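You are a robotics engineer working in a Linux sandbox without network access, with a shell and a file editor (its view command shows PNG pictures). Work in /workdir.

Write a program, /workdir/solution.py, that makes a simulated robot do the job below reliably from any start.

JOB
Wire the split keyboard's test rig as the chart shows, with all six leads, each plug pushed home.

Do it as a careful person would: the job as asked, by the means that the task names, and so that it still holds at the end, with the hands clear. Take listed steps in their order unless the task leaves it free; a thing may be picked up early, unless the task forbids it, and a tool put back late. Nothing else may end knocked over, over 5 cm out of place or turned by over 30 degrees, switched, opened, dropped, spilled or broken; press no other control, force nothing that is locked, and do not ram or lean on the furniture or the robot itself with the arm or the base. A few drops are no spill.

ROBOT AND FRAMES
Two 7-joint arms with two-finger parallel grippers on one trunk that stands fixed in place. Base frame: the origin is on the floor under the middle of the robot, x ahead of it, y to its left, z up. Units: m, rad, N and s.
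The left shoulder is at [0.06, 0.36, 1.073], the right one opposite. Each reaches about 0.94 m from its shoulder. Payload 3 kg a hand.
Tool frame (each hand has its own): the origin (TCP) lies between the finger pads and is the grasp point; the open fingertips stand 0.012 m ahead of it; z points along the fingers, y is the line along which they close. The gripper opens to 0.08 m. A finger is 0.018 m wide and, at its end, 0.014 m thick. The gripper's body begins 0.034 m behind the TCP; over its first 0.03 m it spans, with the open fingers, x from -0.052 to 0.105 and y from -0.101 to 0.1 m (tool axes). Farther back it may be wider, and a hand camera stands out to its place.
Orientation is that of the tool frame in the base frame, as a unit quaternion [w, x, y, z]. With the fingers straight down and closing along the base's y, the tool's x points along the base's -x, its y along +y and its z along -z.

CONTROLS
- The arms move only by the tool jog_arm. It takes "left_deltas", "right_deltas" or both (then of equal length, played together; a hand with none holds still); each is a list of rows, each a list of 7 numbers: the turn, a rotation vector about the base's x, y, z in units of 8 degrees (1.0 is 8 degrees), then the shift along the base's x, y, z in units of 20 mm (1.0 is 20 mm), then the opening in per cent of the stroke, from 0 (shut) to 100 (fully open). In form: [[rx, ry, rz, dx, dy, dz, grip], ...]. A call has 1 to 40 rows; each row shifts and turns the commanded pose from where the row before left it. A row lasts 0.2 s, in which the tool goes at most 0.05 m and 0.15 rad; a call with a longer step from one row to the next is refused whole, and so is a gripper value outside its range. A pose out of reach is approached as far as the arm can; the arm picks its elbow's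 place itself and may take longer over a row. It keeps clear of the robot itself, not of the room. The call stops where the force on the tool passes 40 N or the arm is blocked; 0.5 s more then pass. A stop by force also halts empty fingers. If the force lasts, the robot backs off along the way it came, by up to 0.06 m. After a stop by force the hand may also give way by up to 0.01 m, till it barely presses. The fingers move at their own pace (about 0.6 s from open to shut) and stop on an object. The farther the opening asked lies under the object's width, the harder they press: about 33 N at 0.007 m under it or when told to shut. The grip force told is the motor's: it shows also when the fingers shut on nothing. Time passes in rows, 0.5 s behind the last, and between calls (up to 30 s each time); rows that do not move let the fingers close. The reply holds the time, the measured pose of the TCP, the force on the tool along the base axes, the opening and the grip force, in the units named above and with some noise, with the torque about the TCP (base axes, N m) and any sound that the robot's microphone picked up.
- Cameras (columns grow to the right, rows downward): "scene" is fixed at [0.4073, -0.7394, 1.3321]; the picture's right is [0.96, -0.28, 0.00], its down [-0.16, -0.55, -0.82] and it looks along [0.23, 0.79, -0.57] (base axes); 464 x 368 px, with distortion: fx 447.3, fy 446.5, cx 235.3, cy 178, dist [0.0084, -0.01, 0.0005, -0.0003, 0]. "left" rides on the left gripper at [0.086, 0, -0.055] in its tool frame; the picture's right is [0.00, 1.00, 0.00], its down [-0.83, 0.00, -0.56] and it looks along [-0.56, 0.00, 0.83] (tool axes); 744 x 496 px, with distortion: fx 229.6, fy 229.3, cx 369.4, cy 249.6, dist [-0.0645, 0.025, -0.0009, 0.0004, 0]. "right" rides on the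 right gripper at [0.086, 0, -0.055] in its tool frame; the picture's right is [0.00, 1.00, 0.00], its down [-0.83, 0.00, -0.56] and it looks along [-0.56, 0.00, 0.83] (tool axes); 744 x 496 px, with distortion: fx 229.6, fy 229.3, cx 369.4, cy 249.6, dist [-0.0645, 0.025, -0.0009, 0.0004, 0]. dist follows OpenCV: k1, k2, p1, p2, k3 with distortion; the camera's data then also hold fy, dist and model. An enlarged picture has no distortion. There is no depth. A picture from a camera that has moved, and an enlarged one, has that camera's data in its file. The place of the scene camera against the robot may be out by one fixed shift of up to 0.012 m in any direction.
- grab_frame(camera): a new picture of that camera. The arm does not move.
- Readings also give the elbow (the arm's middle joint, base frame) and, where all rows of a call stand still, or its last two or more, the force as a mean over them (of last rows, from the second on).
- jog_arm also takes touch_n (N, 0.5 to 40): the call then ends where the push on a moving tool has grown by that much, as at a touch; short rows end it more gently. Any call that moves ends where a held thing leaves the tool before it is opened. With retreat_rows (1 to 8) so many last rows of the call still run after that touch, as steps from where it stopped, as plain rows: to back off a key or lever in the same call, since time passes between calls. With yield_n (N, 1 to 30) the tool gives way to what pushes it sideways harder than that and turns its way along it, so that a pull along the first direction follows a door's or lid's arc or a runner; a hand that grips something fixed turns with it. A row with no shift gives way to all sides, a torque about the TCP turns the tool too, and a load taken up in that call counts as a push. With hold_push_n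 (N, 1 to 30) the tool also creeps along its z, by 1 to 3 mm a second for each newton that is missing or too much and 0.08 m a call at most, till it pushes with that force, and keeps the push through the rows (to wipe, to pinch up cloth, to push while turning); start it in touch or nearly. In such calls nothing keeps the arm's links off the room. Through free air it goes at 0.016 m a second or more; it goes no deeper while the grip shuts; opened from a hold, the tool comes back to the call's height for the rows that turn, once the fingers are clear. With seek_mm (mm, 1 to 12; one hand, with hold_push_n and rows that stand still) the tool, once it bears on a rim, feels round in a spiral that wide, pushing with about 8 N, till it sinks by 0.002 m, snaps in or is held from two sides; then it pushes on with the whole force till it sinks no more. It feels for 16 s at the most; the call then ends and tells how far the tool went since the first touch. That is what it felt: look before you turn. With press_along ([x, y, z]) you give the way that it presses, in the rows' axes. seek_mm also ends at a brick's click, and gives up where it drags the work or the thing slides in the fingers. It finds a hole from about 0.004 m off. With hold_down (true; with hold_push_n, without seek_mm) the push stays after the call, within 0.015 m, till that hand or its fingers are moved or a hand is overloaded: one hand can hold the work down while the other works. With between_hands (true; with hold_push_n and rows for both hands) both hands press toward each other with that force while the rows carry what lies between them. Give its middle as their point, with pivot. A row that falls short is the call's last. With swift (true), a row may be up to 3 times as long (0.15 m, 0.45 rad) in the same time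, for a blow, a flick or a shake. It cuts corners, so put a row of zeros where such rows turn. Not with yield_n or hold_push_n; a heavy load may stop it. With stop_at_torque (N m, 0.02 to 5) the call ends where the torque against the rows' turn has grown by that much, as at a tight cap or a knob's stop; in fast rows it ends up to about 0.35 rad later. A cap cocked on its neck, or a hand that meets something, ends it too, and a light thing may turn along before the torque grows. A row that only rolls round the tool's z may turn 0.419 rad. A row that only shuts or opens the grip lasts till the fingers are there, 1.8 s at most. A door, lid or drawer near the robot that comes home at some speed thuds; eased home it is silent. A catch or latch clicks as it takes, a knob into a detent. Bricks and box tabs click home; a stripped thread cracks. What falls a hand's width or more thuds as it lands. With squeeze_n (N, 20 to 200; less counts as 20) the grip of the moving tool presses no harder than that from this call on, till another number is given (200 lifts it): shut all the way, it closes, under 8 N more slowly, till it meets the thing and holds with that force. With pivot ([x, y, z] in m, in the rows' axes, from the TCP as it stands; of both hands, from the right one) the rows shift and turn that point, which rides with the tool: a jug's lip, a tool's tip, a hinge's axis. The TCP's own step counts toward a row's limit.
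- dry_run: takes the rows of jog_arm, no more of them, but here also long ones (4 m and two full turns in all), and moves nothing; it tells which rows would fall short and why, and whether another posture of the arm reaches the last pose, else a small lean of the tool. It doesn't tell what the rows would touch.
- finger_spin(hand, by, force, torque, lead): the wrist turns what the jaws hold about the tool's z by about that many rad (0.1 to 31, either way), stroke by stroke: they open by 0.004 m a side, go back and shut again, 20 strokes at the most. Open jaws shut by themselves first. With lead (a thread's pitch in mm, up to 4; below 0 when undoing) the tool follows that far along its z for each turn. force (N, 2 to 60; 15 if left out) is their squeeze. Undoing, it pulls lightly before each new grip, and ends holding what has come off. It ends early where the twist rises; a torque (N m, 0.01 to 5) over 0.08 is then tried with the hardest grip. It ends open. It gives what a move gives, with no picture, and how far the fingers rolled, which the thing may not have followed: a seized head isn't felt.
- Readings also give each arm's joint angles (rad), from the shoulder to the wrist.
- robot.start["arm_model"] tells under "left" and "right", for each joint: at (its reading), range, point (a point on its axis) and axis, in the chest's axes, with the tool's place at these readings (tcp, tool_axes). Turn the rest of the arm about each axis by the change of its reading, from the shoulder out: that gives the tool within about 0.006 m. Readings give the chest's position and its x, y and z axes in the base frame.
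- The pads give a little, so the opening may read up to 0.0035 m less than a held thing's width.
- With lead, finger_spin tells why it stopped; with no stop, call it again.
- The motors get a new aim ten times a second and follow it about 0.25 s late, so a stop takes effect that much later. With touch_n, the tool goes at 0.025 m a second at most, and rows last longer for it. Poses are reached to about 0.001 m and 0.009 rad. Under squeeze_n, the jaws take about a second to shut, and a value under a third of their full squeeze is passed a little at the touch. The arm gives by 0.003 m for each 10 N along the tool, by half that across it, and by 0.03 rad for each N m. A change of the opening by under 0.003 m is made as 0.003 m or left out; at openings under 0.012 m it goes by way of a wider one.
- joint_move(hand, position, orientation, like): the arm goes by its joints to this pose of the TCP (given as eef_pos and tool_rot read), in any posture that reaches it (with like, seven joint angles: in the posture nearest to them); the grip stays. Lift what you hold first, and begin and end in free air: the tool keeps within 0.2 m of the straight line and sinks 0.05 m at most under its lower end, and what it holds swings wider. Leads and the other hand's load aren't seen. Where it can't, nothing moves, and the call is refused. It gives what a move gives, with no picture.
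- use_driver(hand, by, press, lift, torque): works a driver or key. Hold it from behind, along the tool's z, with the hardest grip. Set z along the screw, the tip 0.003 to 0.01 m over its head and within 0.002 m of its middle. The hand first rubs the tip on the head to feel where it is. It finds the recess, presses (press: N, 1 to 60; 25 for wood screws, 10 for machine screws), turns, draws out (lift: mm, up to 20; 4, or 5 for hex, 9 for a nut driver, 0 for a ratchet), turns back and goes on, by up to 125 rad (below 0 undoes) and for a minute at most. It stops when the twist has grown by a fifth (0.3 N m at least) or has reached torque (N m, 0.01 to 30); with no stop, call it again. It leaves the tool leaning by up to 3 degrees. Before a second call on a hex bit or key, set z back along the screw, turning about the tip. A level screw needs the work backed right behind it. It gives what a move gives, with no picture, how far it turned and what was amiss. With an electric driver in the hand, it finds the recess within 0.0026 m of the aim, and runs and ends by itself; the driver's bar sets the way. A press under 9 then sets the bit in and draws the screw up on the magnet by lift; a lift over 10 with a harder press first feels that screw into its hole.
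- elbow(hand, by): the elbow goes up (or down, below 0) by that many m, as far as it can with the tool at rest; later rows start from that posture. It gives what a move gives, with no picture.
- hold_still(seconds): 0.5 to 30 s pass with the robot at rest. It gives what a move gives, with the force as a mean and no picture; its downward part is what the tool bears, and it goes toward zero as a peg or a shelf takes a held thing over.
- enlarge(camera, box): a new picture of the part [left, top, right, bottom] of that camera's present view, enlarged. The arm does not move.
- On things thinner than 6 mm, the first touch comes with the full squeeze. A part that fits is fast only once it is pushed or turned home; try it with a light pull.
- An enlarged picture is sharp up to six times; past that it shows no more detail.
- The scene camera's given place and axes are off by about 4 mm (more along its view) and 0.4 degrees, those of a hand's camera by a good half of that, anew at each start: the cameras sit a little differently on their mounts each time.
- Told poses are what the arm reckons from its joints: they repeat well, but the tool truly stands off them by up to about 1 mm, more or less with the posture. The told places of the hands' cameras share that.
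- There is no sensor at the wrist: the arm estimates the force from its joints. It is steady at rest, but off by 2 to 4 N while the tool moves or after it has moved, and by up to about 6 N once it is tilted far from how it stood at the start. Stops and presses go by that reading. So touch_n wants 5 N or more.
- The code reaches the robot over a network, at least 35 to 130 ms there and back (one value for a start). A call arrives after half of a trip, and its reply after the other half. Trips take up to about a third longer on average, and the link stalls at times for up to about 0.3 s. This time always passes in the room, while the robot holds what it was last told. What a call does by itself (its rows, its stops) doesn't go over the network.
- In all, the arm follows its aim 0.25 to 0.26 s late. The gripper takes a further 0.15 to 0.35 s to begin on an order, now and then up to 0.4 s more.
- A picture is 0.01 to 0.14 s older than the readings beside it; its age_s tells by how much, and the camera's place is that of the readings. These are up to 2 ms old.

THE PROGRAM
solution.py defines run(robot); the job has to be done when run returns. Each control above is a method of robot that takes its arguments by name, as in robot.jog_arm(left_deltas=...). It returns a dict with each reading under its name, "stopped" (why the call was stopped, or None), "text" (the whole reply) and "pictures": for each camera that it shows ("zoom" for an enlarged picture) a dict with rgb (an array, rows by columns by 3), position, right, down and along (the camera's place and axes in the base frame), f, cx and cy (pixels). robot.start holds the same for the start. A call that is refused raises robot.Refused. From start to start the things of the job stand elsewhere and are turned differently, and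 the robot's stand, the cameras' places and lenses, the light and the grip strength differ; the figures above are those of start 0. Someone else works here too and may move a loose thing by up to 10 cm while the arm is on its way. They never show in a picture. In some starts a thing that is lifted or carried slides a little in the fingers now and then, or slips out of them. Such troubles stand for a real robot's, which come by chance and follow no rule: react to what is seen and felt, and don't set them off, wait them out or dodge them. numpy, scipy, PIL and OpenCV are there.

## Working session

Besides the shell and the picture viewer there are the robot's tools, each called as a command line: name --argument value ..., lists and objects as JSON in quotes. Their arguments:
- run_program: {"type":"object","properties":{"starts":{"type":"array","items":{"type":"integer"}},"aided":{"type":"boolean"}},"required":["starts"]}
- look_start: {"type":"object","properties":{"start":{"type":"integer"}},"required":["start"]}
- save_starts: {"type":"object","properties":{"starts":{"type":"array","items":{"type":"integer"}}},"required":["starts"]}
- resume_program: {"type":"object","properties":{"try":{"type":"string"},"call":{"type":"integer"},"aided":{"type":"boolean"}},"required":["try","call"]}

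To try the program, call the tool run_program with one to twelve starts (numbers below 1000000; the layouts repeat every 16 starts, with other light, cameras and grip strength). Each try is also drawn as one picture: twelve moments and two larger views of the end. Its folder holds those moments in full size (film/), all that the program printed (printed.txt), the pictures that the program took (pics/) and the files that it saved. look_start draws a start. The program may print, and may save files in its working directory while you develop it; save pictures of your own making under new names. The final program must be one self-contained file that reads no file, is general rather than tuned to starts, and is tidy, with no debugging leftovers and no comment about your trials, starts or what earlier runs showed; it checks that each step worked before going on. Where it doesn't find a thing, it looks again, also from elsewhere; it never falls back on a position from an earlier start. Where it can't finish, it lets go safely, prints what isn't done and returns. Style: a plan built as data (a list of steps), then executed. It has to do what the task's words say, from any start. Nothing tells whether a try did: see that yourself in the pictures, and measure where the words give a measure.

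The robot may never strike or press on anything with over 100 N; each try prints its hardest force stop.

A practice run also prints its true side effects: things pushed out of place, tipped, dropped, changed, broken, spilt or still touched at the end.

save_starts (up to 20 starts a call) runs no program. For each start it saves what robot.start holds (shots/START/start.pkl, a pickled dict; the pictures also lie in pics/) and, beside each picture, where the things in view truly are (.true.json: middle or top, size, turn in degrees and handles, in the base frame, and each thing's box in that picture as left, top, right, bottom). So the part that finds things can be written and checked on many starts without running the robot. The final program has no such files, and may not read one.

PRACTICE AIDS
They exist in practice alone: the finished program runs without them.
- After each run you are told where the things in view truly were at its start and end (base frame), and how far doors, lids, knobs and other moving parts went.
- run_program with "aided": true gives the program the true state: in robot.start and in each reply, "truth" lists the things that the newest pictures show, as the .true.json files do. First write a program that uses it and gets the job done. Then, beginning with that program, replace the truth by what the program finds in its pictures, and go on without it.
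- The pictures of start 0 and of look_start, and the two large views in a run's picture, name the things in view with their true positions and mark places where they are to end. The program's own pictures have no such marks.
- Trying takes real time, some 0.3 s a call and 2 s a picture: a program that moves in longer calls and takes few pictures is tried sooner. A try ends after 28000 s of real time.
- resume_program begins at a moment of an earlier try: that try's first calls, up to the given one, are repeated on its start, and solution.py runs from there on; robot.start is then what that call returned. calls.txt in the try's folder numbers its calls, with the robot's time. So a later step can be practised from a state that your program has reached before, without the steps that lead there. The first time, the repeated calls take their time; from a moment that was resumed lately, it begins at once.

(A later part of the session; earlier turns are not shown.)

```bash
cd /workdir && sed -n 1040,1560p solution.py
```

```text
    across = unit(np.cross(Z, plug.along))
    fingers = np.cos(np.radians(angle)) * plug.along + np.sin(np.radians(angle)) * np.cross(across, plug.along)
    axes = np.c_[np.cross(across, fingers), across, fingers]
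    place = plug.place + plug.along * (plug.shape.body / 2 - GRIP_BACK) - GRIP_DEPTH * fingers
    place[2] += 0.005 * np.sin(np.radians(abs(plug.roll)))    # room to press it flat
    return place + Z * max(station.bench - 0.0005 - lowest_fingertip(place, axes, 0.02), 0), axes


def come_down(hand, place, axes, opening, slack):
    """Lowers the open fingers gently; what they land on, they roll aside by spreading. Says whether they got down."""
    for _ in range(2):
        hand.glide((place + 0.018 * Z, axes), pace=0.015)
        if hand.opening != opening:
            hand.jog(opening=opening)
        hand.jog((place + 0.004 * Z, axes), (place, axes), pace=(0.003, 0.001), touch_n=7)
        if hand.place[2] < place[2] + slack:
            return True
        hand.jog((hand.place - 0.0015 * Z, axes))
        hand.jog(opening=opening + 0.04)
    return False


def close_on(hand, plug, place, axes, seeds, opening, gaps, slack=0.003):
    """Shuts the fingers around the plug. Says whether they now hold it, by the gap they leave."""
    try:
        hand.go(place + 0.06 * Z, axes, seeds, opening)
    except Refusal:
        return False
    if come_down(hand, place, axes, opening, slack):
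        hand.jog(opening=0)
        held = plug.moved(-hand.axes.T @ hand.place, hand.axes.T).centred()
        if hand.gap > gaps[1] and not plug.is_round:    # caught by its edges, it rolls flat when pressed on the bench
            for step in (-0.013, 0.013):
                hand.jog((hand.place + step * Z, hand.axes), pace=0.003)
        if gaps[0] < hand.gap < gaps[1]:
            hand.hold(held)
            return True
        hand.jog(opening=opening)
    hand.glide((place + 0.06 * Z, axes), pace=0.015)
    return False


def grip_for_plugging(hand, lead, socket, plug, room):
    """Says whether the plug could be gripped at an angle that suits the socket."""
    width = 2 * plug.shape.wide
    opening = width + 2 * np.clip(room - 0.016, 0.004, 0.009)
    anchored = lead.anchor(hand.station) is not None
    seeds = TURNED_BACK if anchored else UPRIGHT    # turning the long way round would wind an anchored cord up
    for angle in grip_angles(socket, anchored):
        place, axes = grasp_pose(hand.station, plug, angle)
        if np.isfinite(hand.postures(place[None], axes[None], seeds, opening)[1][0]) and \
                np.isfinite(plugging_attitude(hand, nominal_hold(lead.colour, angle), socket)[2]):
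            gaps = width - 0.0028, width + (0.0006 if plug.is_round else -0.0002)
            return close_on(hand, plug, place, axes, seeds, opening, gaps)
    return False


def grip_for_shifting(hand, plug, view):
    """Pinches the plug somewhere along its length, above the cords around it, or else its own cord."""
    bench, opening = hand.station.bench, 2 * plug.shape.wide + 0.008
    tools = np.array([attitude(heading(plug.along) + half_turn, 0) for half_turn in (0, 180)])

    def crowding(behind):
        aside, cover = cover_beside(view, plug, bench, behind)
        return cover[aside < 0.019].mean() + 4 * abs(behind)

    for behind in sorted((0, 0.012, -0.012, 0.023), key=crowding) + [0.04, 0.06]:
        place = plug.place - behind * plug.along + (GRIP_DEPTH - 0.001) * Z
        lowest, gaps = (CORD_HEIGHT, (0.005, opening - 0.003)) if behind < 0.03 else (0, (0.0008, 0.005))
        place[2] = max(place[2] - CORD_HEIGHT + lowest, bench + lowest + 0.0115)
        slack = max(plug.place[2] + plug.shape.thin * (behind < 0.02) + 0.01 - place[2], 0.003)
        joints, strain = hand.postures(np.array([place, place]), tools, UPRIGHT, opening)
        best = np.argmin(strain + abs(joints[:, 6] - hand.kinematics.range[6].mean()))    # room to turn both ways
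        if np.isfinite(strain[best]) and close_on(hand, plug, place, tools[best], UPRIGHT, opening, gaps, slack):
            return True
    return False


def free_spot(view, hand, colour, wished, room, leeway, lying=None):
    """Where a plug can lie with that much room from the other leads, within the leeway (towards the bench's edge,
    aside) of the wished place."""
    station = hand.station
    grid = level_grid(wished - [0.12, 0.25, 0], wished + [0.12, 0.25, 0], station.bench + CORD_HEIGHT / 2, 0.0015)
    cover = cord_cover(view, grid, [name for name in SOCKETS if name != colour])
    if lying is not None:
        beside = abs((grid - lying.place) @ unit(np.cross(Z, lying.along))) > 0.02
        cover = np.maximum(cover, beside * cord_cover(view, grid, [colour]))
    free = 0.0015 * cv2.distanceTransform((cv2.blur(cover, (3, 3)) < 0.4).astype(np.uint8), cv2.DIST_L2, 3)
    offset, detour = grid - station.middle, grid - wished
    barred = (abs(offset[..., 0] + 0.155) > 0.085) | (abs(offset[..., 1]) > 0.25) \
        | (detour[..., 0] < -leeway[0]) | (detour[..., 0] > 0.07) | (abs(detour[..., 1]) > leeway[1])
    cramped = np.maximum(ARM_ROOM - np.linalg.norm((grid - hand.shoulder)[..., :2], axis=-1), 0)
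    crowded = 0.25 * np.maximum(1 - free / room, 0) + 0.6 * np.maximum(1 - free / 0.028, 0)
    cost = crowded + np.linalg.norm(detour * [1.8, 1, 0], axis=-1) + barred + 20 * cramped
    return grid.reshape(-1, 3)[cost.argmin()]


def resting_place(hand, lead, lying):
    """Where the held plug is best laid with its cord drawn out, and a point that it is to point away from.
    The cord's twist decides how a flat plug comes to rest, so one that stays on its edge goes elsewhere each time."""
    station, anchor, here = hand.station, lead.anchor(hand.station), hand.place[1]
    x, y, _ = station.middle
    tipped = lying and lying.is_tipped
    if anchor is not None and tipped:
        ahead, aside, skew = EDGE_LAYS[(lead.tippings - 1) % len(EDGE_LAYS)]
        wished = at_height(anchor + [ahead, aside, 0], station.bench)
        return wished, wished - turn(Z, skew) @ (wished - anchor) if skew else anchor
    if anchor is not None:
        return np.array([x - 0.205, np.clip(here, anchor[1] - 0.1, anchor[1] + 0.1), station.bench]), anchor
    if lying and not (tipped and lead.tippings % 2 == 0):
        pointing = 1 if lying.along[0] > -0.3 else -1
        wished = np.array([x - 0.1475 + 0.0575 * pointing, np.clip(here, y - 0.2, y + 0.2), station.bench])
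        return wished, wished - pointing * X
    tail = np.array([x - 0.15, here if lead.laid is None else lead.laid[1], station.bench])
    return tail + np.copysign(0.18, y - tail[1]) * Y, tail


def lay_down(hand, lead, view=None, lying=None):
    """Lays the held plug on a free part of the bench, so that it can be gripped for plugging in."""
    station, held, anchor = hand.station, hand.held, lead.anchor(hand.station)
    wished, tail = resting_place(hand, lead, lying)
    tilt = np.clip(np.degrees(np.arcsin(held.along[2])), 0, 25) * (lying is None)

    def hold_over(point):
        tool = attitude(heading(point - tail) + 180 * (held.along[0] > 0), tilt)
        over = at_height(point - tool @ held.place, station.top + 0.07)
        hand.glide((at_height(hand.place, max(hand.place[2], over[2])), hand.axes), pace=0.02)
        if hand.can_glide((over, hand.axes)):
            hand.glide((over, hand.axes), pace=0.02)
        hand.go(over, tool, UPRIGHT)
        return over, tool

    if view is None:
        hold_over(wished)
        view = hand.picture()
    spot = free_spot(view, hand, lead.colour, wished, 0.036, (0.07, 0.2 if anchor is None else 0.12), lying)
    above, axes = hold_over(spot)
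    outward = (spot - tail) * [1, 1, 0]
    if tail is anchor and lying and lying.is_tipped:    # draws the curl out of the cord
        hand.jog((above + TAUT * unit(outward) - outward - 0.03 * Z, axes), pace=0.005, touch_n=7)
    place = at_height(above, station.bench + 0.018)
    hand.glide((above, axes), (place + 0.025 * Z, axes), pace=0.02)
    hand.jog((place, axes), pace=0.003, touch_n=7)
    if lying or anchor is not None or lead.laid is None:    # else its mate lies better, and comes next
        lead.laid = spot
    let_go(hand)


def let_go(hand):
    """Opens the fingers a little and draws them back, clear of the rig."""
    station, width, hand.held = hand.station, hand.gap, None
    hand.jog(opening=min(max(width, 0.011) + 0.01, STROKE))
    back = hand.place - 0.035 * hand.axes[:, 2]
    if hand.axes[2, 2] < -0.65:
        hand.jog((back, hand.axes), (at_height(back, max(back[2], station.top + 0.06)), hand.axes), pace=(0.012, 0.03))
    else:
        away = np.array([min(back[0], station.middle[0] - 0.11), back[1], station.top + 0.07])
        hand.jog((back, hand.axes), (away, hand.axes), (away + 0.07 * Z, hand.axes), pace=(0.012, 0.025, 0.035))


def pick_up(station, lead, socket):
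    """Grips the plug for this socket, first shifting it if it lies awkwardly. Returns the hand."""
    shifts = 0
    for _ in range(6):
        if "pop" in station.heard:
            raise Setback("a plug was pulled out")
        guess, bench_view = find_plug(station, lead, socket)
        hand = choose_hand(station, lead, socket, guess.place)
        plug, view = examine(hand, guess)
        if plug is None:
            continue
        room = elbow_room(view, plug, station.bench)
        if plug.is_tipped:
            lead.tippings += 1
        elif (room > 0.017 or shifts > 1) and grip_for_plugging(hand, lead, socket, plug, room):
            return hand
        if grip_for_shifting(hand, plug, view):
            lay_down(hand, lead, bench_view, plug)
        shifts += 1
    raise Astray("the plug could not be gripped")


# ---------------------------------------------------------------- carrying and plugging in

LANDING_ROOM = 0.055, (0.002, 0.12)    # the room that a plug needs to come down in, and the leeway in finding it
APPROACHES = (    # the pin's ways to the socket, as (ahead, up); the low ones plough aside a cord that crosses it
    ((0, 0.016), (0, 0.004)),
    ((-0.04, 0.007), (-0.012, 0.003), (0.014, 0.003), (0, 0.003)),
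    ((-0.04, 0.05), (0.015, 0.05), (0.015, 0.003), (-0.014, 0.003), (0, 0.003)),
    ((-0.04, 0.05), (0.012, 0.05), (0.012, 0.003), (-0.055, 0.003), (-0.055, 0.05), (0, 0.05), (0, 0.004)))


def upright_attitude(hand, socket, held=None):
    """The hand's attitude and joint angles for setting the held plug in the socket."""
    tool, joints, strain = plugging_attitude(hand, held or hand.held, socket)
    if np.isinf(strain):
        raise Setback("the plug sits too crooked for its socket")
    return tool, joints


def landing_place(station, lead, socket):
    """Where the other plug had best come down when the lead is brought to this socket."""
    aside = (-0.02 if lead.colour == "white" else 0.13) * lead.onward(station, socket)
    return np.array([station.middle[0] - 0.2, station.sockets[socket][1] + aside, station.bench])


def hang(hand, lead, socket):
    """Lifts the whole lead free of the bench, and turns the held plug upright."""
    station, axes = hand.station, hand.axes
    wished = landing_place(station, lead, socket)
    above = at_height(wished, station.bench + 0.42)
    hand.glide((hand.place + 0.03 * Z, axes), pace=0.012)
    way_up = (at_height(0.5 * (hand.place + above), station.bench + 0.2), axes), (above, axes)
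    if hand.can_glide(*way_up):
        hand.glide(*way_up, pace=(0.022, 0.03))
    else:
        hand.glide((hand.place + 0.1 * Z, axes), pace=0.022)
        hand.swing(above, attitude(180, 10), TURNED_BACK)
    lead.laid = free_spot(hand.picture(), hand, lead.colour, wished, *LANDING_ROOM)
    tool, side = upright_attitude(hand, socket)[0], SIDE[hand.name]
    roomy = np.array([above[0] - 0.01, side * min(side * lead.laid[1], 0.17), above[2]])    # to turn the wrist over
    hand.swing(roomy, attitude(180, 10), TURNED_BACK)
    hand.swing(roomy - 0.02 * Z, tool, WRIST_OVER)


def trail(hand, lead, socket):
    """Lowers the hanging lead on its way to the socket, so that its other plug comes to lie pointing away."""
    station = hand.station
    away = unit((station.sockets[socket] - lead.laid) * [1, 1, 0])
    way = [(at_height(lead.laid - 0.045 * X + ahead * away, station.bench + height), hand.axes)
           for ahead, height in ((-0.02, 0.40), (-0.02, 0.33), (0.03, 0.27), (0.12, 0.15))]
    hand.glide(way[0], pace=0.015)
    station.call("hold_still", seconds=2)    # a swinging plug could come down beyond the bench's edge
    hand.glide(*way[1:], pace=0.015)


def bring_round(hand, socket):
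    """Lifts a plug whose lead is already plugged in at its other end, and sets it upright."""
    station = hand.station
    place = np.array([station.middle[0] - 0.12, hand.place[1], station.top + 0.1])
    hand.glide((hand.place + 0.03 * Z, hand.axes), (place, hand.axes), pace=(0.012, 0.022))
    tool, joints = upright_attitude(hand, socket)
    if hand.axes[0, 0] < 0.7:
        hand.swing(place, attitude(180, 10), TURNED_BACK)
    hand.swing(place, tool, [joints])


def sight_held(hand):
    """Measures how the plug sits between the fingers now."""
    view = hand.picture(hand.place + hand.axes @ hand.held.place, 0.025)
    plug = measure_held(view, hand.held, hand.place, hand.axes)
    if plug.quality < 0.3:
        raise Setback("the plug was not made out between the fingers")
    hand.held = plug


def rings_in_sight(view, station, socket, size):
    """The empty sockets of that socket's box that the view shows within the size of it, as name: place."""
    known, seen = station.sockets[socket], {}
    for colour, names in SOCKETS.items():
        for likeness, centre in find_rings(view, colour, known - size, known + size, known[2], size / 130):
            name = min(names, key=lambda n: np.linalg.norm(station.sockets[n] - centre))
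            expected = np.linalg.norm(station.sockets[name] - centre) < 0.002
            if (expected or likeness > 0.82) and box_of(name) == box_of(socket) and name not in station.filled:
                seen.setdefault(name, centre)
    return seen


def follow_box(station, seen):
    """If the sockets were seen elsewhere than they were known to be, their whole box has been moved."""
    old, new = np.array([station.sockets[name] for name in seen]), np.array(list(seen.values()))
    if abs(new - old).max() > 0.002:
        before, after = old - old.mean(0), new - new.mean(0)
        spin = turn(Z, np.degrees(np.arctan2(np.cross(before, after)[:, 2].sum(), (before * after).sum())))
        for name in station.sockets:
            if box_of(name) == box_of(next(iter(seen))):
                station.sockets[name] = new.mean(0) + spin @ (station.sockets[name] - old.mean(0))


def sight_box(hand, socket):
    """Checks that the socket's box is where it was. Says whether any of its sockets could be seen."""
    station = hand.station
    for size in (0.065, 0.14):
        seen = rings_in_sight(hand.picture(station.sockets[socket], size), station, socket, size)
        if seen:
            follow_box(station, seen)
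            return True
    return False


def take_aim(hand, lead, socket):
    """Measures the held plug and the socket from just before it. Returns the pose in which they touch."""
    station, onward = hand.station, lead.onward(hand.station, socket)
    for look, (back, aside) in enumerate(((0.05, 0.018), (0.06, -0.018), (0.08, 0.035))):    # to see past the cord
        tool = upright_attitude(hand, socket)[0]
        hover = station.sockets[socket] + [-back, onward * aside, 0.025] - tool @ hand.held.tip
        height = np.clip(hand.place[2], hover[2], hover[2] + 0.06)
        hand.glide((at_height(hover, height), tool), (hover, tool), pace=0.02)
        if look == 0:
            sight_held(hand)
        if sight_box(hand, socket):
            break
    tool = upright_attitude(hand, socket)[0]
    return station.sockets[socket] - tool @ hand.held.tip, tool


def feel_for_hole(hand, touch, reach):
    """Lets the pin feel round on the socket's rim, by up to the reach (mm). Says whether it went in."""
    station = hand.station
    ended = station.call("jog_arm", hold_push_n=10, seek_mm=reach, press_along=[0, 0, -1],
                         **{f"{hand.name}_deltas": [[0] * 7] * 3})
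    went = re.search(r"first touch: \[.*, (.*?)\]", station.readings["text"])
    sank = "sank" in (ended or "") or (went and float(went[1]) < -0.003)
    return bool(sank or "snap" in station.heard or touch[2] - hand.place[2] > 0.005)


def push(hand, upright, force, lowest):
    """Pushes down with that force, keeping the plug upright and nudging it so that it cannot wedge.
    Says whether it dropped with a snap and stayed down: a trapped cord stops it, and lifts it again."""
    station, ahead = hand.station, unit(hand.axes[:, 2] * [1, 1, 0])
    down = -Z - 0.2 * unit((hand.place - hand.shoulder) * [1, 1, 0])    # aimed plumb, the arm pushes outward too
    before = np.inf if "snap" in station.heard else hand.place[2]
    hand.jog((hand.place + 0.015 * down, hand.axes), pace=0.001, touch_n=7)
    aim, idle, step, nudges = hand.place, hand.force[2], 0.006 * down, [0.002, 0.002, -0.006, -0.002]
    for _ in range(20):
        if "snap" in station.heard or hand.place[2] < lowest:
            break
        aim, before = aim + step, hand.place[2]
        if hand.jog((hand.place + step, hand.axes), pace=0.003):
            aim = hand.place
            break
        lean, missing = (upright - hand.place) @ ahead, force - (hand.force[2] - idle)
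        if abs(lean) > 0.0025:
            step = np.clip(lean, -0.003, 0.003) * ahead
        elif missing > 1.5:
            step = min(missing / 2000, 0.0025) * down
        elif nudges:
            step = nudges.pop(0) * ahead
        else:
            break
    deepest, pressed = hand.place[2], hand.force[2] - idle > 5
    hand.jog((2 * hand.place - aim, hand.axes), pace=0.006)    # takes the strain off
    snapped = "snap" in station.heard
    station.heard.discard("snap")
    sprang_back = pressed and hand.place[2] > deepest + 0.0008
    return snapped and hand.place[2] < before - 0.0007 and not sprang_back


def regrip(hand, place, shape):
    """Lets the plug stand in its socket by itself, and shuts the fingers on it again from that place."""
    hand.held = None
    hand.jog(opening=2 * shape.wide + 0.008)
    hand.glide((place, hand.axes), pace=0.004)
    hand.jog(opening=0)


def seat(hand, socket, touch):
    """Pushes the plug home by its body, then by its shoulder, where the fingers cannot slip. Says whether it is home;
    if it is not, the fingers hold its body afresh."""
    mouth, shape = hand.station.sockets[socket], hand.held.shape
    hold = nominal_hold(hand.held.colour, np.degrees(np.arccos(-hand.axes[2, 2])))
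    if push(hand, touch, 19, touch[2] - shape.pin - 0.002):
        return True
    neck = mouth + (shape.body + 0.009) * Z - hand.axes @ [-0.009, 0, 0.010]
    regrip(hand, neck, shape)
    if push(hand, neck, 30, neck[2] - 0.013):
        return True
    regrip(hand, mouth + (0.005 - shape.pin) * Z - hand.axes @ hold.tip, shape)
    if hand.gap < shape.wide:
        raise Setback("the plug fell out of the socket")
    hand.hold(hold)
    return False


def insert(hand, lead, socket):
    """Aims the plug at the socket by sight, feels it into the hole and pushes it home."""
    for attempt, approach in enumerate(2 * APPROACHES):
        touch, tool = take_aim(hand, lead, socket)
        way = [(touch + [ahead, 0, up], tool) for ahead, up in approach]
        if attempt and not hand.can_glide(*way):
            continue
        hand.station.heard.discard("snap")
        hand.glide(*way, pace=[0.01] + [0.004] * (len(way) - 1))
        if feel_for_hole(hand, touch, 3 if attempt < 2 else 5) and seat(hand, socket, touch):
            hand.station.filled.add(socket)
            return
        hand.glide((at_height(hand.place, touch[2] + 0.022), hand.axes), pace=0.006)
    raise Setback("the plug did not go home")


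def inspect(station):
    """Looks the wiring over, and notes which sockets have lost their plugs."""
    for box, name in (("right", "right"), ("tester", "left"), ("left", "left")):
        hand, centre, views = take_turn(station, name), station.row(box).mean(0), []
        for aside in (0.05, -0.05):
            hand.go(centre + [-0.16, SIDE[name] * aside, 0.12], attitude(0, 25), UPRIGHT, STROKE)
            views.append(hand.picture(centre + [0.01, 0, 0.02], 0.075))
        for colour, sockets in SOCKETS.items():
            for socket in [name for name in sockets if box_of(name) == box]:
                seen = [is_plugged(view, colour, station.sockets[socket]) for view in views]
                if not (all(seen) if colour == "white" else any(seen)):
                    station.filled.discard(socket)
    station.heard.discard("pop")


def heed_pops(station):
    if "pop" in station.heard:
        inspect(station)


def draw_out(hand, colour, socket):
    """Grips the plug that stands in the socket, and pulls it out."""
    station, shape = hand.station, SHAPES[colour]
    hold = nominal_hold(colour, grip_angles(socket, False)[0])
    tool, joints = upright_attitude(hand, socket, hold)
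    offset = -shape.pin * Z - tool @ hold.tip
    hand.go(station.sockets[socket] + offset + [-0.14, 0, 0.1], tool, [joints], 2 * shape.wide + 0.012)
    hand.glide((station.sockets[socket] + offset + [-0.05, 0, 0.035], tool), pace=0.02)
    sight_box(hand, socket)
    place = station.sockets[socket] + offset
    hand.glide((place - 0.03 * tool[:, 2], tool), (place, tool), pace=0.005)
    hand.jog(opening=0)
    if not -0.003 < hand.gap - 2 * shape.wide < 0.001:
        raise Setback("the plug could not be gripped in its socket")
    hand.hold(hold)
    station.filled.discard(socket)
    hand.glide((place + 0.03 * Z, tool), pace=0.004)
    station.heard.discard("pop")


def lay_afresh(station, lead, socket):
    """Brings a stray plug back on to the bench: pulls the lead out of this socket, lifts it and plugs it in anew."""
    wished = landing_place(station, lead, socket)
    hand = choose_hand(station, lead, socket, wished)
    lead.laid = free_spot(look_down(hand, wished[1], 0), hand, lead.colour, wished, *LANDING_ROOM)
    draw_out(hand, lead.colour, socket)
    hand.glide((hand.place + [-0.02, 0, 0.08], hand.axes),
               (at_height(hand.place - 0.1 * X, station.bench + 0.42), hand.axes), pace=0.015)
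    trail(hand, lead, socket)
    insert(hand, lead, socket)
    let_go(hand)


def plug_in(station, lead, socket):
    heed_pops(station)
    if socket in station.filled:
        return
    try:
        hand = pick_up(station, lead, socket)
    except Astray:
        for end in station.filled & set(lead.ends):
            lay_afresh(station, lead, end)
        raise
    if lead.anchor(station) is None:
        hang(hand, lead, socket)
        trail(hand, lead, socket)
    else:
        bring_round(hand, socket)
    insert(hand, lead, socket)
    let_go(hand)


# ---------------------------------------------------------------- the plan

CHART = (("red", "tester POWER L", "left POWER"),       # the back row first, while it can be reached
         ("red", "tester POWER R", "right POWER"),
         ("white", "tester USB", "left USB"),
         ("yellow", "tester SCAN L", "left SCAN"),
         ("yellow", "tester SCAN R", "right SCAN"),
         ("blue", "left LINK", "right LINK"))

Step = namedtuple("Step", "title action arguments vital", defaults=((), False))


def clear_hands(station):
    for hand in station.hands.values():
        park(hand)


def make_plan():
    """Each lead is gone over twice, and all again after a look; a step that finds its plug in place does nothing."""
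    leads = [Lead(colour, tuple(ends)) for colour, *ends in CHART]
    pairs = [[Step(f"plug the {lead.colour} lead into {end}", plug_in, (lead, end)) for end in lead.ends]
             for lead in leads]
    return [Step("find the rig", survey, vital=True),
            *[step for pair in pairs for step in 2 * pair],
            Step("look the wiring over", inspect),
            *[step for pair in pairs for step in pair],
            Step("make sure that nothing has come out", heed_pops),
            Step("clear the hands", clear_hands)]


def recover(station, step):
    """After a setback: lays down what is held and brings the hands up."""
    for hand in station.hands.values():
        if hand.held:
            with suppress(Setback):
                lay_down(hand, step.arguments[0])
        if hand.opening < 0.005 or hand.place[2] < station.top + 0.055:
            with suppress(Setback):
                let_go(hand)


def carry_out(station, step, attempts=3):
    for _ in range(attempts):
        try:
            step.action(station, *step.arguments)
            return True
        except Setback as setback:
            print(f"{step.title}: {setback}")
            recover(station, step)
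    return False


def run(robot):
    station = Station(robot)
    for step in make_plan():
        if not carry_out(station, step) and step.vital:
            break
    missing = [f"{colour} lead into {end}" for colour, *ends in CHART for end in ends if end not in station.filled]
    print("Not done: " + "; ".join(missing) if missing else "All six leads are plugged in.")
```

run_program --starts '[129,130,116,117,118,119,120,121,122,123,128,131]'

```text
start 129: the program ran to its end; ended at 892 s after 477 calls; force stops 0; side effects: none; picture: runs/045_start129/film.png
truly, at the start (base frame, m): yellow scan lead middle [0.616, 0.353, 0.743]; yellow plug middle [0.718, 0.391, 0.745], turned -81.0 degrees; yellow plug middle [0.724, 0.349, 0.745], turned -81.0 degrees; red power lead middle [0.62, 0.246, 0.744]; red plug middle [0.724, 0.272, 0.746], turned -83.0 degrees; red plug middle [0.725, 0.233, 0.746], turned -93.0 degrees; blue link lead middle [0.614, 0.191, 0.744]; blue plug middle [0.717, 0.157, 0.745], turned -116.0 degrees; blue plug middle [0.697, 0.122, 0.745], turned -124.0 degrees; white usb lead middle [0.567, 0.025, 0.742]; white plug middle [0.663, 0.072, 0.744], turned -75.0 degrees; white plug middle [0.674, 0.031, 0.744], turned -75.0 degrees; red power lead middle [0.571, -0.039, 0.743]; red plug middle [0.677, -0.025, 0.746], turned -94.0 degrees; red plug middle [0.674, -0.067, 0.746], turned -94.0 degrees; yellow scan lead middle [0.618, -0.123, 0.743]
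truly, at the end (base frame, m): yellow scan lead middle [0.804, 0.22, 0.813]; yellow plug middle [0.791, 0.135, 0.791], turned 105.0 degrees; yellow plug middle [0.791, 0.272, 0.791], turned 23.0 degrees; red power lead middle [0.836, 0.21, 0.817]; red plug middle [0.833, 0.114, 0.793], turned 106.0 degrees; red plug middle [0.791, 0.312, 0.793], turned -60.0 degrees; blue link lead middle [0.795, 0.107, 0.822]; blue plug middle [0.788, -0.017, 0.791], turned 81.0 degrees; blue plug middle [0.791, 0.19, 0.791], turned -97.0 degrees; white usb lead middle [0.81, 0.122, 0.82]; white plug middle [0.791, 0.09, 0.794], turned 90.0 degrees; white plug middle [0.791, 0.23, 0.794], turned -89.0 degrees; red power lead middle [0.821, -0.018, 0.812]; red plug middle [0.791, -0.134, 0.793], turned -67.0 degrees; red plug middle [0.833, 0.066, 0.793], turned 103.0 degrees; yellow scan lead middle [0.783, -0.015, 0.791]
All six leads are plugged in.

start 130: the program ran to its end; ended at 1033 s after 602 calls; force stops 0; side effects: none; picture: runs/045_start130/film.png
truly, at the start (base frame, m): yellow scan lead middle [0.58, 0.218, 0.743]; yellow plug middle [0.686, 0.242, 0.745], turned -88.0 degrees; yellow plug middle [0.687, 0.2, 0.745], turned -88.0 degrees; red power lead middle [0.599, 0.111, 0.743]; red plug middle [0.703, 0.138, 0.746], turned -87.0 degrees; red plug middle [0.705, 0.096, 0.746], turned -87.0 degrees; blue link lead middle [0.597, 0.046, 0.743]; blue plug middle [0.704, 0.065, 0.745], turned -91.0 degrees; blue plug middle [0.703, 0.023, 0.745], turned -91.0 degrees; white usb lead middle [0.613, -0.085, 0.745]; white plug middle [0.705, -0.034, 0.744], turned -72.0 degrees; white plug middle [0.718, -0.075, 0.744], turned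 -72.0 degrees; red power lead middle [0.519, -0.074, 0.742]; red plug middle [0.625, -0.062, 0.746], turned -95.0 degrees; red plug middle [0.621, -0.103, 0.746], turned -95.0 degrees; yellow scan lead middle [0.557, -0.216, 0.743]
truly, at the end (base frame, m): yellow scan lead middle [0.805, 0.109, 0.816]; yellow plug middle [0.791, 0.035, 0.791], turned 84.0 degrees; yellow plug middle [0.791, 0.172, 0.791], turned -6.0 degrees; red power lead middle [0.825, 0.114, 0.821]; red plug middle [0.833, 0.014, 0.794], turned 80.0 degrees; red plug middle [0.791, 0.212, 0.793], turned -51.0 degrees; blue link lead middle [0.792, -0.001, 0.806]; blue plug middle [0.791, -0.11, 0.791], turned -165.0 degrees; blue plug middle [0.791, 0.09, 0.791], turned 98.0 degrees; white usb lead middle [0.806, 0.029, 0.804]; white plug middle [0.791, -0.01, 0.794], turned 90.0 degrees; white plug middle [0.791, 0.129, 0.794], turned -90.0 degrees; red power lead middle [0.824, -0.114, 0.812]; red plug middle [0.791, -0.227, 0.793], turned -81.0 degrees; red plug middle [0.833, -0.034, 0.793], turned 103.0 degrees; yellow scan lead middle [0.783, -0.117, 0.802]
All six leads are plugged in.

start 116: the program ran to its end; ended at 902 s after 517 calls; force stops 0; side effects: none; picture: runs/045_start116/film.png
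truly, at the start (base frame, m): yellow scan lead middle [0.531, 0.312, 0.743]; yellow plug middle [0.638, 0.289, 0.745], turned -113.0 degrees; yellow plug middle [0.621, 0.251, 0.745], turned -113.0 degrees; red power lead middle [0.509, 0.141, 0.743]; red plug middle [0.6, 0.198, 0.746], turned -70.0 degrees; red plug middle [0.614, 0.158, 0.746], turned -70.0 degrees; blue link lead middle [0.52, 0.063, 0.743]; blue plug middle [0.627, 0.105, 0.745], turned -72.0 degrees; blue plug middle [0.62, 0.068, 0.745], turned -73.0 degrees; white usb lead middle [0.511, 0.011, 0.743]; white plug middle [0.605, 0.018, 0.744], turned -105.0 degrees; white plug middle [0.621, -0.019, 0.744], turned -99.0 degrees; red power lead middle [0.529, -0.116, 0.743]; red plug middle [0.624, -0.067, 0.746], turned -74.0 degrees; red plug middle [0.635, -0.107, 0.746], turned -74.0 degrees; yellow scan lead middle [0.556, -0.177, 0.743]
truly, at the end (base frame, m): yellow scan lead middle [0.749, 0.162, 0.809]; yellow plug middle [0.741, 0.085, 0.791], turned 79.0 degrees; yellow plug middle [0.741, 0.23, 0.791], turned 0.0 degrees; red power lead middle [0.81, 0.169, 0.813]; red plug middle [0.783, 0.064, 0.793], turned 86.0 degrees; red plug middle [0.744, 0.27, 0.793], turned 0.0 degrees; blue link lead middle [0.736, 0.049, 0.806]; blue plug middle [0.741, -0.06, 0.791], turned 116.0 degrees; blue plug middle [0.735, 0.148, 0.791], turned -104.0 degrees; white usb lead middle [0.737, 0.09, 0.8]; white plug middle [0.741, 0.04, 0.794], turned 89.0 degrees; white plug middle [0.738, 0.188, 0.793], turned -93.0 degrees; red power lead middle [0.776, -0.087, 0.814]; red plug middle [0.742, -0.177, 0.794], turned -147.0 degrees; red plug middle [0.783, 0.016, 0.793], turned 84.0 degrees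; yellow scan lead middle [0.731, -0.065, 0.792]
All six leads are plugged in.

start 117: the program ran to its end; ended at 927 s after 522 calls; force stops 0; side effects: none; picture: runs/045_start117/film.png
truly, at the start (base frame, m): yellow scan lead middle [0.572, 0.217, 0.743]; yellow plug middle [0.679, 0.195, 0.745], turned -113.0 degrees; yellow plug middle [0.663, 0.156, 0.745], turned -113.0 degrees; red power lead middle [0.591, 0.139, 0.743]; red plug middle [0.693, 0.108, 0.746], turned -118.0 degrees; red plug middle [0.673, 0.071, 0.746], turned -118.0 degrees; blue link lead middle [0.576, -0.044, 0.743]; blue plug middle [0.674, 0.0, 0.745], turned -71.0 degrees; blue plug middle [0.686, -0.039, 0.745], turned -83.0 degrees; white usb lead middle [0.604, -0.106, 0.742]; white plug middle [0.708, -0.081, 0.744], turned -86.0 degrees; white plug middle [0.709, -0.123, 0.744], turned -89.0 degrees; red power lead middle [0.554, -0.212, 0.743]; red plug middle [0.655, -0.177, 0.746], turned -82.0 degrees; red plug middle [0.661, -0.219, 0.746], turned -82.0 degrees; yellow scan lead middle [0.615, -0.328, 0.743]
truly, at the end (base frame, m): yellow scan lead middle [0.805, 0.065, 0.813]; yellow plug middle [0.791, -0.015, 0.791], turned 80.0 degrees; yellow plug middle [0.791, 0.122, 0.791], turned 7.0 degrees; red power lead middle [0.858, 0.064, 0.815]; red plug middle [0.791, 0.162, 0.793], turned -28.0 degrees; blue link lead middle [0.804, -0.051, 0.823]; blue plug middle [0.799, -0.169, 0.791], turned 75.0 degrees; blue plug middle [0.791, 0.04, 0.791], turned 91.0 degrees; white usb lead middle [0.791, 0.007, 0.803]; white plug middle [0.791, -0.06, 0.794], turned 90.0 degrees; white plug middle [0.791, 0.08, 0.794], turned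 -89.0 degrees; red power lead middle [0.864, -0.188, 0.813]; red plug middle [0.804, -0.287, 0.793], turned 175.0 degrees; red plug middle [0.833, -0.084, 0.793], turned 99.0 degrees; yellow scan lead middle [0.825, -0.188, 0.824]; yellow plug middle [0.802, -0.241, 0.791], turned -161.0 degrees
All six leads are plugged in.

start 118: the program ran to its end; ended at 841 s after 458 calls; force stops 0; side effects: none; picture: runs/045_start118/film.png
truly, at the start (base frame, m): yellow scan lead middle [0.557, 0.123, 0.743]; yellow plug middle [0.63, 0.204, 0.745], turned -54.0 degrees; yellow plug middle [0.655, 0.171, 0.745], turned -54.0 degrees; red power lead middle [0.544, 0.087, 0.743]; red plug middle [0.644, 0.124, 0.746], turned -74.0 degrees; red plug middle [0.65, 0.085, 0.746], turned -81.0 degrees; blue link lead middle [0.555, 0.005, 0.743]; blue plug middle [0.663, 0.022, 0.745], turned -92.0 degrees; blue plug middle [0.661, -0.019, 0.745], turned -92.0 degrees; white usb lead middle [0.553, -0.084, 0.742]; white plug middle [0.658, -0.066, 0.744], turned -92.0 degrees; white plug middle [0.657, -0.108, 0.744], turned -92.0 degrees; red power lead middle [0.572, -0.206, 0.743]; red plug middle [0.675, -0.18, 0.746], turned -87.0 degrees; red plug middle [0.678, -0.221, 0.746], turned -87.0 degrees; yellow scan lead middle [0.472, -0.326, 0.742]
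truly, at the end (base frame, m): yellow scan lead middle [0.736, 0.068, 0.8]; yellow plug middle [0.741, -0.015, 0.791], turned -102.0 degrees; yellow plug middle [0.741, 0.122, 0.791], turned 81.0 degrees; red power lead middle [0.791, 0.068, 0.857]; red plug middle [0.74, 0.162, 0.794], turned -43.0 degrees; red plug middle [0.783, -0.036, 0.793], turned 103.0 degrees; blue link lead middle [0.739, -0.057, 0.809]; blue plug middle [0.741, -0.16, 0.791], turned -167.0 degrees; blue plug middle [0.741, 0.04, 0.791], turned 77.0 degrees; white usb lead middle [0.734, -0.006, 0.794]; white plug middle [0.741, -0.06, 0.794], turned 89.0 degrees; white plug middle [0.741, 0.08, 0.794], turned 90.0 degrees; red power lead middle [0.78, -0.189, 0.82]; red plug middle [0.741, -0.277, 0.793], turned -155.0 degrees; red plug middle [0.783, -0.084, 0.793], turned 84.0 degrees; yellow scan lead middle [0.756, -0.183, 0.808]
All six leads are plugged in.

start 119: the program ran to its end; ended at 887 s after 472 calls; force stops 1, the hardest at 40 N; side effects: none; picture: runs/045_start119/film.png
truly, at the start (base frame, m): yellow scan lead middle [0.643, 0.176, 0.743]; yellow plug middle [0.745, 0.214, 0.745], turned -81.0 degrees; yellow plug middle [0.752, 0.172, 0.745], turned -81.0 degrees; red power lead middle [0.546, 0.005, 0.743]; red plug middle [0.642, 0.048, 0.746], turned -72.0 degrees; red plug middle [0.653, 0.011, 0.746], turned -84.0 degrees; blue link lead middle [0.569, -0.054, 0.743]; blue plug middle [0.677, -0.035, 0.745], turned -88.0 degrees; blue plug middle [0.675, -0.077, 0.745], turned -92.0 degrees; white usb lead middle [0.537, -0.126, 0.742]; white plug middle [0.644, -0.118, 0.744], turned -98.0 degrees; white plug middle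 [0.638, -0.16, 0.744], turned -98.0 degrees; red power lead middle [0.52, -0.21, 0.743]; red plug middle [0.625, -0.195, 0.746], turned -93.0 degrees; red plug middle [0.623, -0.237, 0.746], turned -93.0 degrees; yellow scan lead middle [0.474, -0.318, 0.742]
truly, at the end (base frame, m): yellow scan lead middle [0.73, -0.018, 0.806]; yellow plug middle [0.741, -0.065, 0.791], turned -32.0 degrees; yellow plug middle [0.741, 0.072, 0.791], turned -18.0 degrees; red power lead middle [0.809, 0.019, 0.815]; red plug middle [0.783, -0.086, 0.793], turned 119.0 degrees; red plug middle [0.741, 0.112, 0.793], turned -29.0 degrees; blue link lead middle [0.746, -0.114, 0.811]; blue plug middle [0.735, -0.219, 0.791], turned 176.0 degrees; blue plug middle [0.741, -0.01, 0.791], turned 85.0 degrees; white usb lead middle [0.747, -0.068, 0.803]; white plug middle [0.741, -0.11, 0.794], turned 90.0 degrees; white plug middle [0.741, 0.03, 0.794], turned -90.0 degrees; red power lead middle [0.803, -0.24, 0.813]; red plug middle [0.735, -0.336, 0.794], turned 173.0 degrees; red plug middle [0.783, -0.134, 0.793], turned 92.0 degrees; yellow scan lead middle [0.756, -0.236, 0.821]
All six leads are plugged in.

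start 120: the program ran to its end; ended at 1063 s after 601 calls; force stops 0; side effects: none; picture: runs/045_start120/film.png
truly, at the start (base frame, m): yellow scan lead middle [0.56, 0.118, 0.744]; yellow plug middle [0.642, 0.189, 0.745], turned -62.0 degrees; yellow plug middle [0.664, 0.153, 0.745], turned -61.0 degrees; red power lead middle [0.548, 0.071, 0.744]; red plug middle [0.657, 0.079, 0.746], turned -90.0 degrees; red plug middle [0.646, 0.042, 0.746], turned -96.0 degrees; blue link lead middle [0.553, -0.01, 0.743]; blue plug middle [0.661, 0.001, 0.745], turned -96.0 degrees; blue plug middle [0.657, -0.041, 0.745], turned -95.0 degrees; white usb lead middle [0.546, -0.09, 0.742]; white plug middle [0.653, -0.092, 0.744], turned -102.0 degrees; white plug middle [0.644, -0.133, 0.744], turned -102.0 degrees; red power lead middle [0.552, -0.244, 0.743]; red plug middle [0.648, -0.198, 0.746], turned -76.0 degrees; red plug middle [0.658, -0.239, 0.746], turned -76.0 degrees; yellow scan lead middle [0.566, -0.364, 0.742]
truly, at the end (base frame, m): yellow scan lead middle [0.751, 0.05, 0.814]; yellow plug middle [0.741, 0.122, 0.791], turned -121.0 degrees; yellow plug middle [0.741, -0.015, 0.791], turned -28.0 degrees; red power lead middle [0.81, 0.066, 0.814]; red plug middle [0.783, -0.036, 0.793], turned 81.0 degrees; red plug middle [0.741, 0.162, 0.793], turned -45.0 degrees; blue link lead middle [0.741, -0.054, 0.815]; blue plug middle [0.745, -0.167, 0.791], turned -131.0 degrees; blue plug middle [0.741, 0.04, 0.791], turned 97.0 degrees; white usb lead middle [0.744, 0.002, 0.802]; white plug middle [0.741, -0.06, 0.794], turned 90.0 degrees; white plug middle [0.741, 0.08, 0.794], turned -91.0 degrees; red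 power lead middle [0.782, -0.19, 0.821]; red plug middle [0.747, -0.285, 0.793], turned -148.0 degrees; red plug middle [0.783, -0.084, 0.793], turned 101.0 degrees; yellow scan lead middle [0.795, -0.166, 0.823]
All six leads are plugged in.

start 121: the program ran to its end; ended at 1004 s after 559 calls; force stops 0; side effects: none; picture: runs/045_start121/film.png
truly, at the start (base frame, m): yellow scan lead middle [0.617, 0.287, 0.743]; yellow plug middle [0.695, 0.363, 0.745], turned -56.0 degrees; yellow plug middle [0.718, 0.328, 0.745], turned -57.0 degrees; red power lead middle [0.568, 0.231, 0.744]; red plug middle [0.673, 0.249, 0.746], turned -92.0 degrees; red plug middle [0.672, 0.207, 0.746], turned -92.0 degrees; blue link lead middle [0.589, 0.158, 0.743]; blue plug middle [0.697, 0.171, 0.745], turned -95.0 degrees; blue plug middle [0.693, 0.129, 0.745], turned -95.0 degrees; white usb lead middle [0.593, 0.086, 0.742]; white plug middle [0.698, 0.071, 0.744], turned -109.0 degrees; white plug middle [0.684, 0.032, 0.744], turned -109.0 degrees; red power lead middle [0.561, -0.007, 0.743]; red plug middle [0.666, -0.025, 0.746], turned -111.0 degrees; red plug middle [0.651, -0.064, 0.746], turned -111.0 degrees; yellow scan lead middle [0.598, -0.159, 0.743]
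truly, at the end (base frame, m): yellow scan lead middle [0.781, 0.191, 0.799]; yellow plug middle [0.791, 0.272, 0.791], turned 109.0 degrees; yellow plug middle [0.791, 0.135, 0.791], turned 83.0 degrees; red power lead middle [0.845, 0.22, 0.852]; red plug middle [0.791, 0.312, 0.793], turned -35.0 degrees; red plug middle [0.833, 0.114, 0.793], turned 84.0 degrees; blue link lead middle [0.793, 0.098, 0.811]; blue plug middle [0.791, -0.01, 0.791], turned -126.0 degrees; blue plug middle [0.791, 0.19, 0.791], turned 90.0 degrees; white usb lead middle [0.785, 0.134, 0.8]; white plug middle [0.791, 0.092, 0.795], turned 89.0 degrees; white plug middle [0.791, 0.23, 0.794], turned -91.0 degrees; red power lead middle [0.83, -0.038, 0.818]; red plug middle [0.79, -0.127, 0.794], turned -142.0 degrees; red plug middle [0.833, 0.066, 0.794], turned 103.0 degrees; yellow scan lead middle [0.816, -0.033, 0.82]
All six leads are plugged in.

start 122: the program ran to its end; ended at 986 s after 565 calls; force stops 0; side effects: none; picture: runs/045_start122/film.png
truly, at the start (base frame, m): yellow scan lead middle [0.609, 0.324, 0.743]; yellow plug middle [0.717, 0.341, 0.745], turned -92.0 degrees; yellow plug middle [0.715, 0.299, 0.745], turned -92.0 degrees; red power lead middle [0.611, 0.174, 0.743]; red plug middle [0.717, 0.168, 0.746], turned -105.0 degrees; red plug middle [0.706, 0.127, 0.746], turned -105.0 degrees; blue link lead middle [0.577, 0.067, 0.743]; blue plug middle [0.684, 0.087, 0.745], turned -91.0 degrees; blue plug middle [0.683, 0.045, 0.745], turned -91.0 degrees; white usb lead middle [0.596, 0.003, 0.742]; white plug middle [0.703, 0.008, 0.744], turned -99.0 degrees; white plug middle [0.696, -0.033, 0.744], turned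 -99.0 degrees; red power lead middle [0.597, -0.106, 0.743]; red plug middle [0.702, -0.086, 0.746], turned -90.0 degrees; red plug middle [0.701, -0.128, 0.746], turned -90.0 degrees; yellow scan lead middle [0.614, -0.23, 0.743]
truly, at the end (base frame, m): yellow scan lead middle [0.804, 0.163, 0.809]; yellow plug middle [0.791, 0.085, 0.791], turned 97.0 degrees; yellow plug middle [0.794, 0.226, 0.791], turned 0.0 degrees; red power lead middle [0.859, 0.168, 0.813]; red plug middle [0.833, 0.064, 0.794], turned 85.0 degrees; red plug middle [0.794, 0.266, 0.794], turned -3.0 degrees; blue link lead middle [0.794, 0.051, 0.814]; blue plug middle [0.787, -0.062, 0.791], turned -165.0 degrees; blue plug middle [0.794, 0.144, 0.791], turned 101.0 degrees; white usb lead middle [0.8, 0.082, 0.804]; white plug middle [0.791, 0.04, 0.794], turned 89.0 degrees; white plug middle [0.794, 0.184, 0.794], turned -91.0 degrees; red power lead middle [0.824, -0.079, 0.822]; red plug middle [0.785, -0.179, 0.793], turned -118.0 degrees; red plug middle [0.833, 0.016, 0.794], turned 123.0 degrees; yellow scan lead middle [0.783, -0.061, 0.791]
All six leads are plugged in.

start 123: the program ran to its end; ended at 1075 s after 627 calls; force stops 2, the hardest at 40 N; side effects: none; picture: runs/045_start123/film.png
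truly, at the start (base frame, m): yellow scan lead middle [0.513, 0.236, 0.743]; yellow plug middle [0.624, 0.224, 0.745], turned -124.0 degrees; yellow plug middle [0.6, 0.189, 0.745], turned -124.0 degrees; red power lead middle [0.464, 0.059, 0.743]; red plug middle [0.568, 0.086, 0.746], turned -87.0 degrees; red plug middle [0.57, 0.044, 0.746], turned -87.0 degrees; blue link lead middle [0.475, -0.003, 0.743]; blue plug middle [0.583, 0.01, 0.745], turned -94.0 degrees; blue plug middle [0.58, -0.031, 0.745], turned -94.0 degrees; white usb lead middle [0.521, -0.102, 0.742]; white plug middle [0.623, -0.073, 0.744], turned -86.0 degrees; white plug middle [0.626, -0.115, 0.744], turned -86.0 degrees; red power lead middle [0.49, -0.245, 0.743]; red plug middle [0.586, -0.198, 0.746], turned -75.0 degrees; red plug middle [0.596, -0.238, 0.746], turned -75.0 degrees; yellow scan lead middle [0.511, -0.351, 0.743]
truly, at the end (base frame, m): yellow scan lead middle [0.689, 0.078, 0.803]; yellow plug middle [0.696, 0.126, 0.791], turned -78.0 degrees; yellow plug middle [0.691, -0.015, 0.791], turned 96.0 degrees; red power lead middle [0.731, 0.072, 0.821]; red plug middle [0.733, -0.036, 0.793], turned 100.0 degrees; red plug middle [0.695, 0.166, 0.793], turned -19.0 degrees; blue link lead middle [0.699, -0.054, 0.812]; blue plug middle [0.691, -0.16, 0.791], turned -172.0 degrees; blue plug middle [0.696, 0.044, 0.791], turned 104.0 degrees; white usb lead middle [0.695, -0.017, 0.801]; white plug middle [0.691, -0.06, 0.794], turned 89.0 degrees; white plug middle [0.696, 0.084, 0.794], turned -91.0 degrees; red power lead middle [0.73, -0.186, 0.82]; red plug middle [0.691, -0.277, 0.793], turned -155.0 degrees; red plug middle [0.733, -0.084, 0.794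], turned 92.0 degrees; yellow scan lead middle [0.725, -0.155, 0.828]
All six leads are plugged in.

start 128: the program ran to its end; ended at 854 s after 467 calls; force stops 0; side effects: none; picture: runs/045_start128/film.png
truly, at the start (base frame, m): yellow scan lead middle [0.548, 0.215, 0.743]; yellow plug middle [0.659, 0.203, 0.745], turned -116.0 degrees; yellow plug middle [0.64, 0.165, 0.745], turned -116.0 degrees; red power lead middle [0.57, 0.063, 0.744]; red plug middle [0.675, 0.088, 0.746], turned -87.0 degrees; red plug middle [0.674, 0.047, 0.746], turned -89.0 degrees; blue link lead middle [0.543, 0.015, 0.743]; blue plug middle [0.652, 0.008, 0.745], turned -105.0 degrees; blue plug middle [0.641, -0.033, 0.745], turned -105.0 degrees; white usb lead middle [0.527, -0.102, 0.742]; white plug middle [0.633, -0.096, 0.744], turned -98.0 degrees; white plug middle [0.627, -0.138, 0.744], turned -98.0 degrees; red power lead middle [0.561, -0.196, 0.743]; red plug middle [0.665, -0.174, 0.746], turned -89.0 degrees; red plug middle [0.666, -0.216, 0.746], turned -89.0 degrees; yellow scan lead middle [0.476, -0.297, 0.742]
truly, at the end (base frame, m): yellow scan lead middle [0.759, 0.079, 0.81]; yellow plug middle [0.741, -0.015, 0.791], turned 82.0 degrees; yellow plug middle [0.753, 0.129, 0.791], turned -11.0 degrees; red power lead middle [0.814, 0.064, 0.823]; red plug middle [0.783, -0.036, 0.794], turned 80.0 degrees; red plug middle [0.754, 0.169, 0.793], turned -62.0 degrees; blue link lead middle [0.75, -0.049, 0.81]; blue plug middle [0.741, -0.16, 0.791], turned 161.0 degrees; blue plug middle [0.751, 0.047, 0.791], turned 91.0 degrees; white usb lead middle [0.755, 0.001, 0.806]; white plug middle [0.741, -0.06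, 0.794], turned 90.0 degrees; white plug middle [0.752, 0.088, 0.794], turned -93.0 degrees; red power lead middle [0.778, -0.189, 0.821]; red plug middle [0.741, -0.277, 0.793], turned -158.0 degrees; red plug middle [0.783, -0.084, 0.793], turned 98.0 degrees; yellow scan lead middle [0.757, -0.182, 0.821]
All six leads are plugged in.

start 131: the program ran to its end; ended at 959 s after 551 calls; force stops 0; side effects: none; picture: runs/045_start131/film.png
truly, at the start (base frame, m): yellow scan lead middle [0.626, 0.179, 0.743]; yellow plug middle [0.737, 0.18, 0.745], turned -109.0 degrees; yellow plug middle [0.723, 0.14, 0.745], turned -109.0 degrees; red power lead middle [0.56, -0.008, 0.744]; red plug middle [0.656, 0.043, 0.746], turned -73.0 degrees; red plug middle [0.664, 0.003, 0.746], turned -78.0 degrees; blue link lead middle [0.584, -0.053, 0.743]; blue plug middle [0.691, -0.043, 0.745], turned -86.0 degrees; blue plug middle [0.689, -0.081, 0.745], turned -95.0 degrees; white usb lead middle [0.614, -0.13, 0.742]; white plug middle [0.721, -0.128, 0.744], turned -100.0 degrees; white plug middle [0.713, -0.169, 0.744], turned -100.0 degrees; red power lead middle [0.604, -0.275, 0.743]; red plug middle [0.691, -0.212, 0.746], turned -65.0 degrees; red plug middle [0.708, -0.25, 0.746], turned -65.0 degrees; yellow scan lead middle [0.594, -0.347, 0.743]
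truly, at the end (base frame, m): yellow scan lead middle [0.794, 0.011, 0.807]; yellow plug middle [0.791, -0.065, 0.791], turned 78.0 degrees; yellow plug middle [0.791, 0.072, 0.791], turned 7.0 degrees; red power lead middle [0.824, 0.003, 0.812]; red plug middle [0.833, -0.086, 0.793], turned 105.0 degrees; red plug middle [0.791, 0.112, 0.793], turned -97.0 degrees; blue link lead middle [0.799, -0.099, 0.813]; blue plug middle [0.8, -0.212, 0.791], turned 104.0 degrees; blue plug middle [0.791, -0.01, 0.791], turned 105.0 degrees; white usb lead middle [0.769, -0.039, 0.794]; white plug middle [0.791, -0.11, 0.794], turned 90.0 degrees; white plug middle [0.791, 0.03, 0.794], turned 90.0 degrees; red power lead middle [0.858, -0.236, 0.813]; red plug middle [0.791, -0.329, 0.793], turned 175.0 degrees; red plug middle [0.833, -0.134, 0.794], turned 91.0 degrees; yellow scan lead middle [0.821, -0.229, 0.819]
All six leads are plugged in.
```

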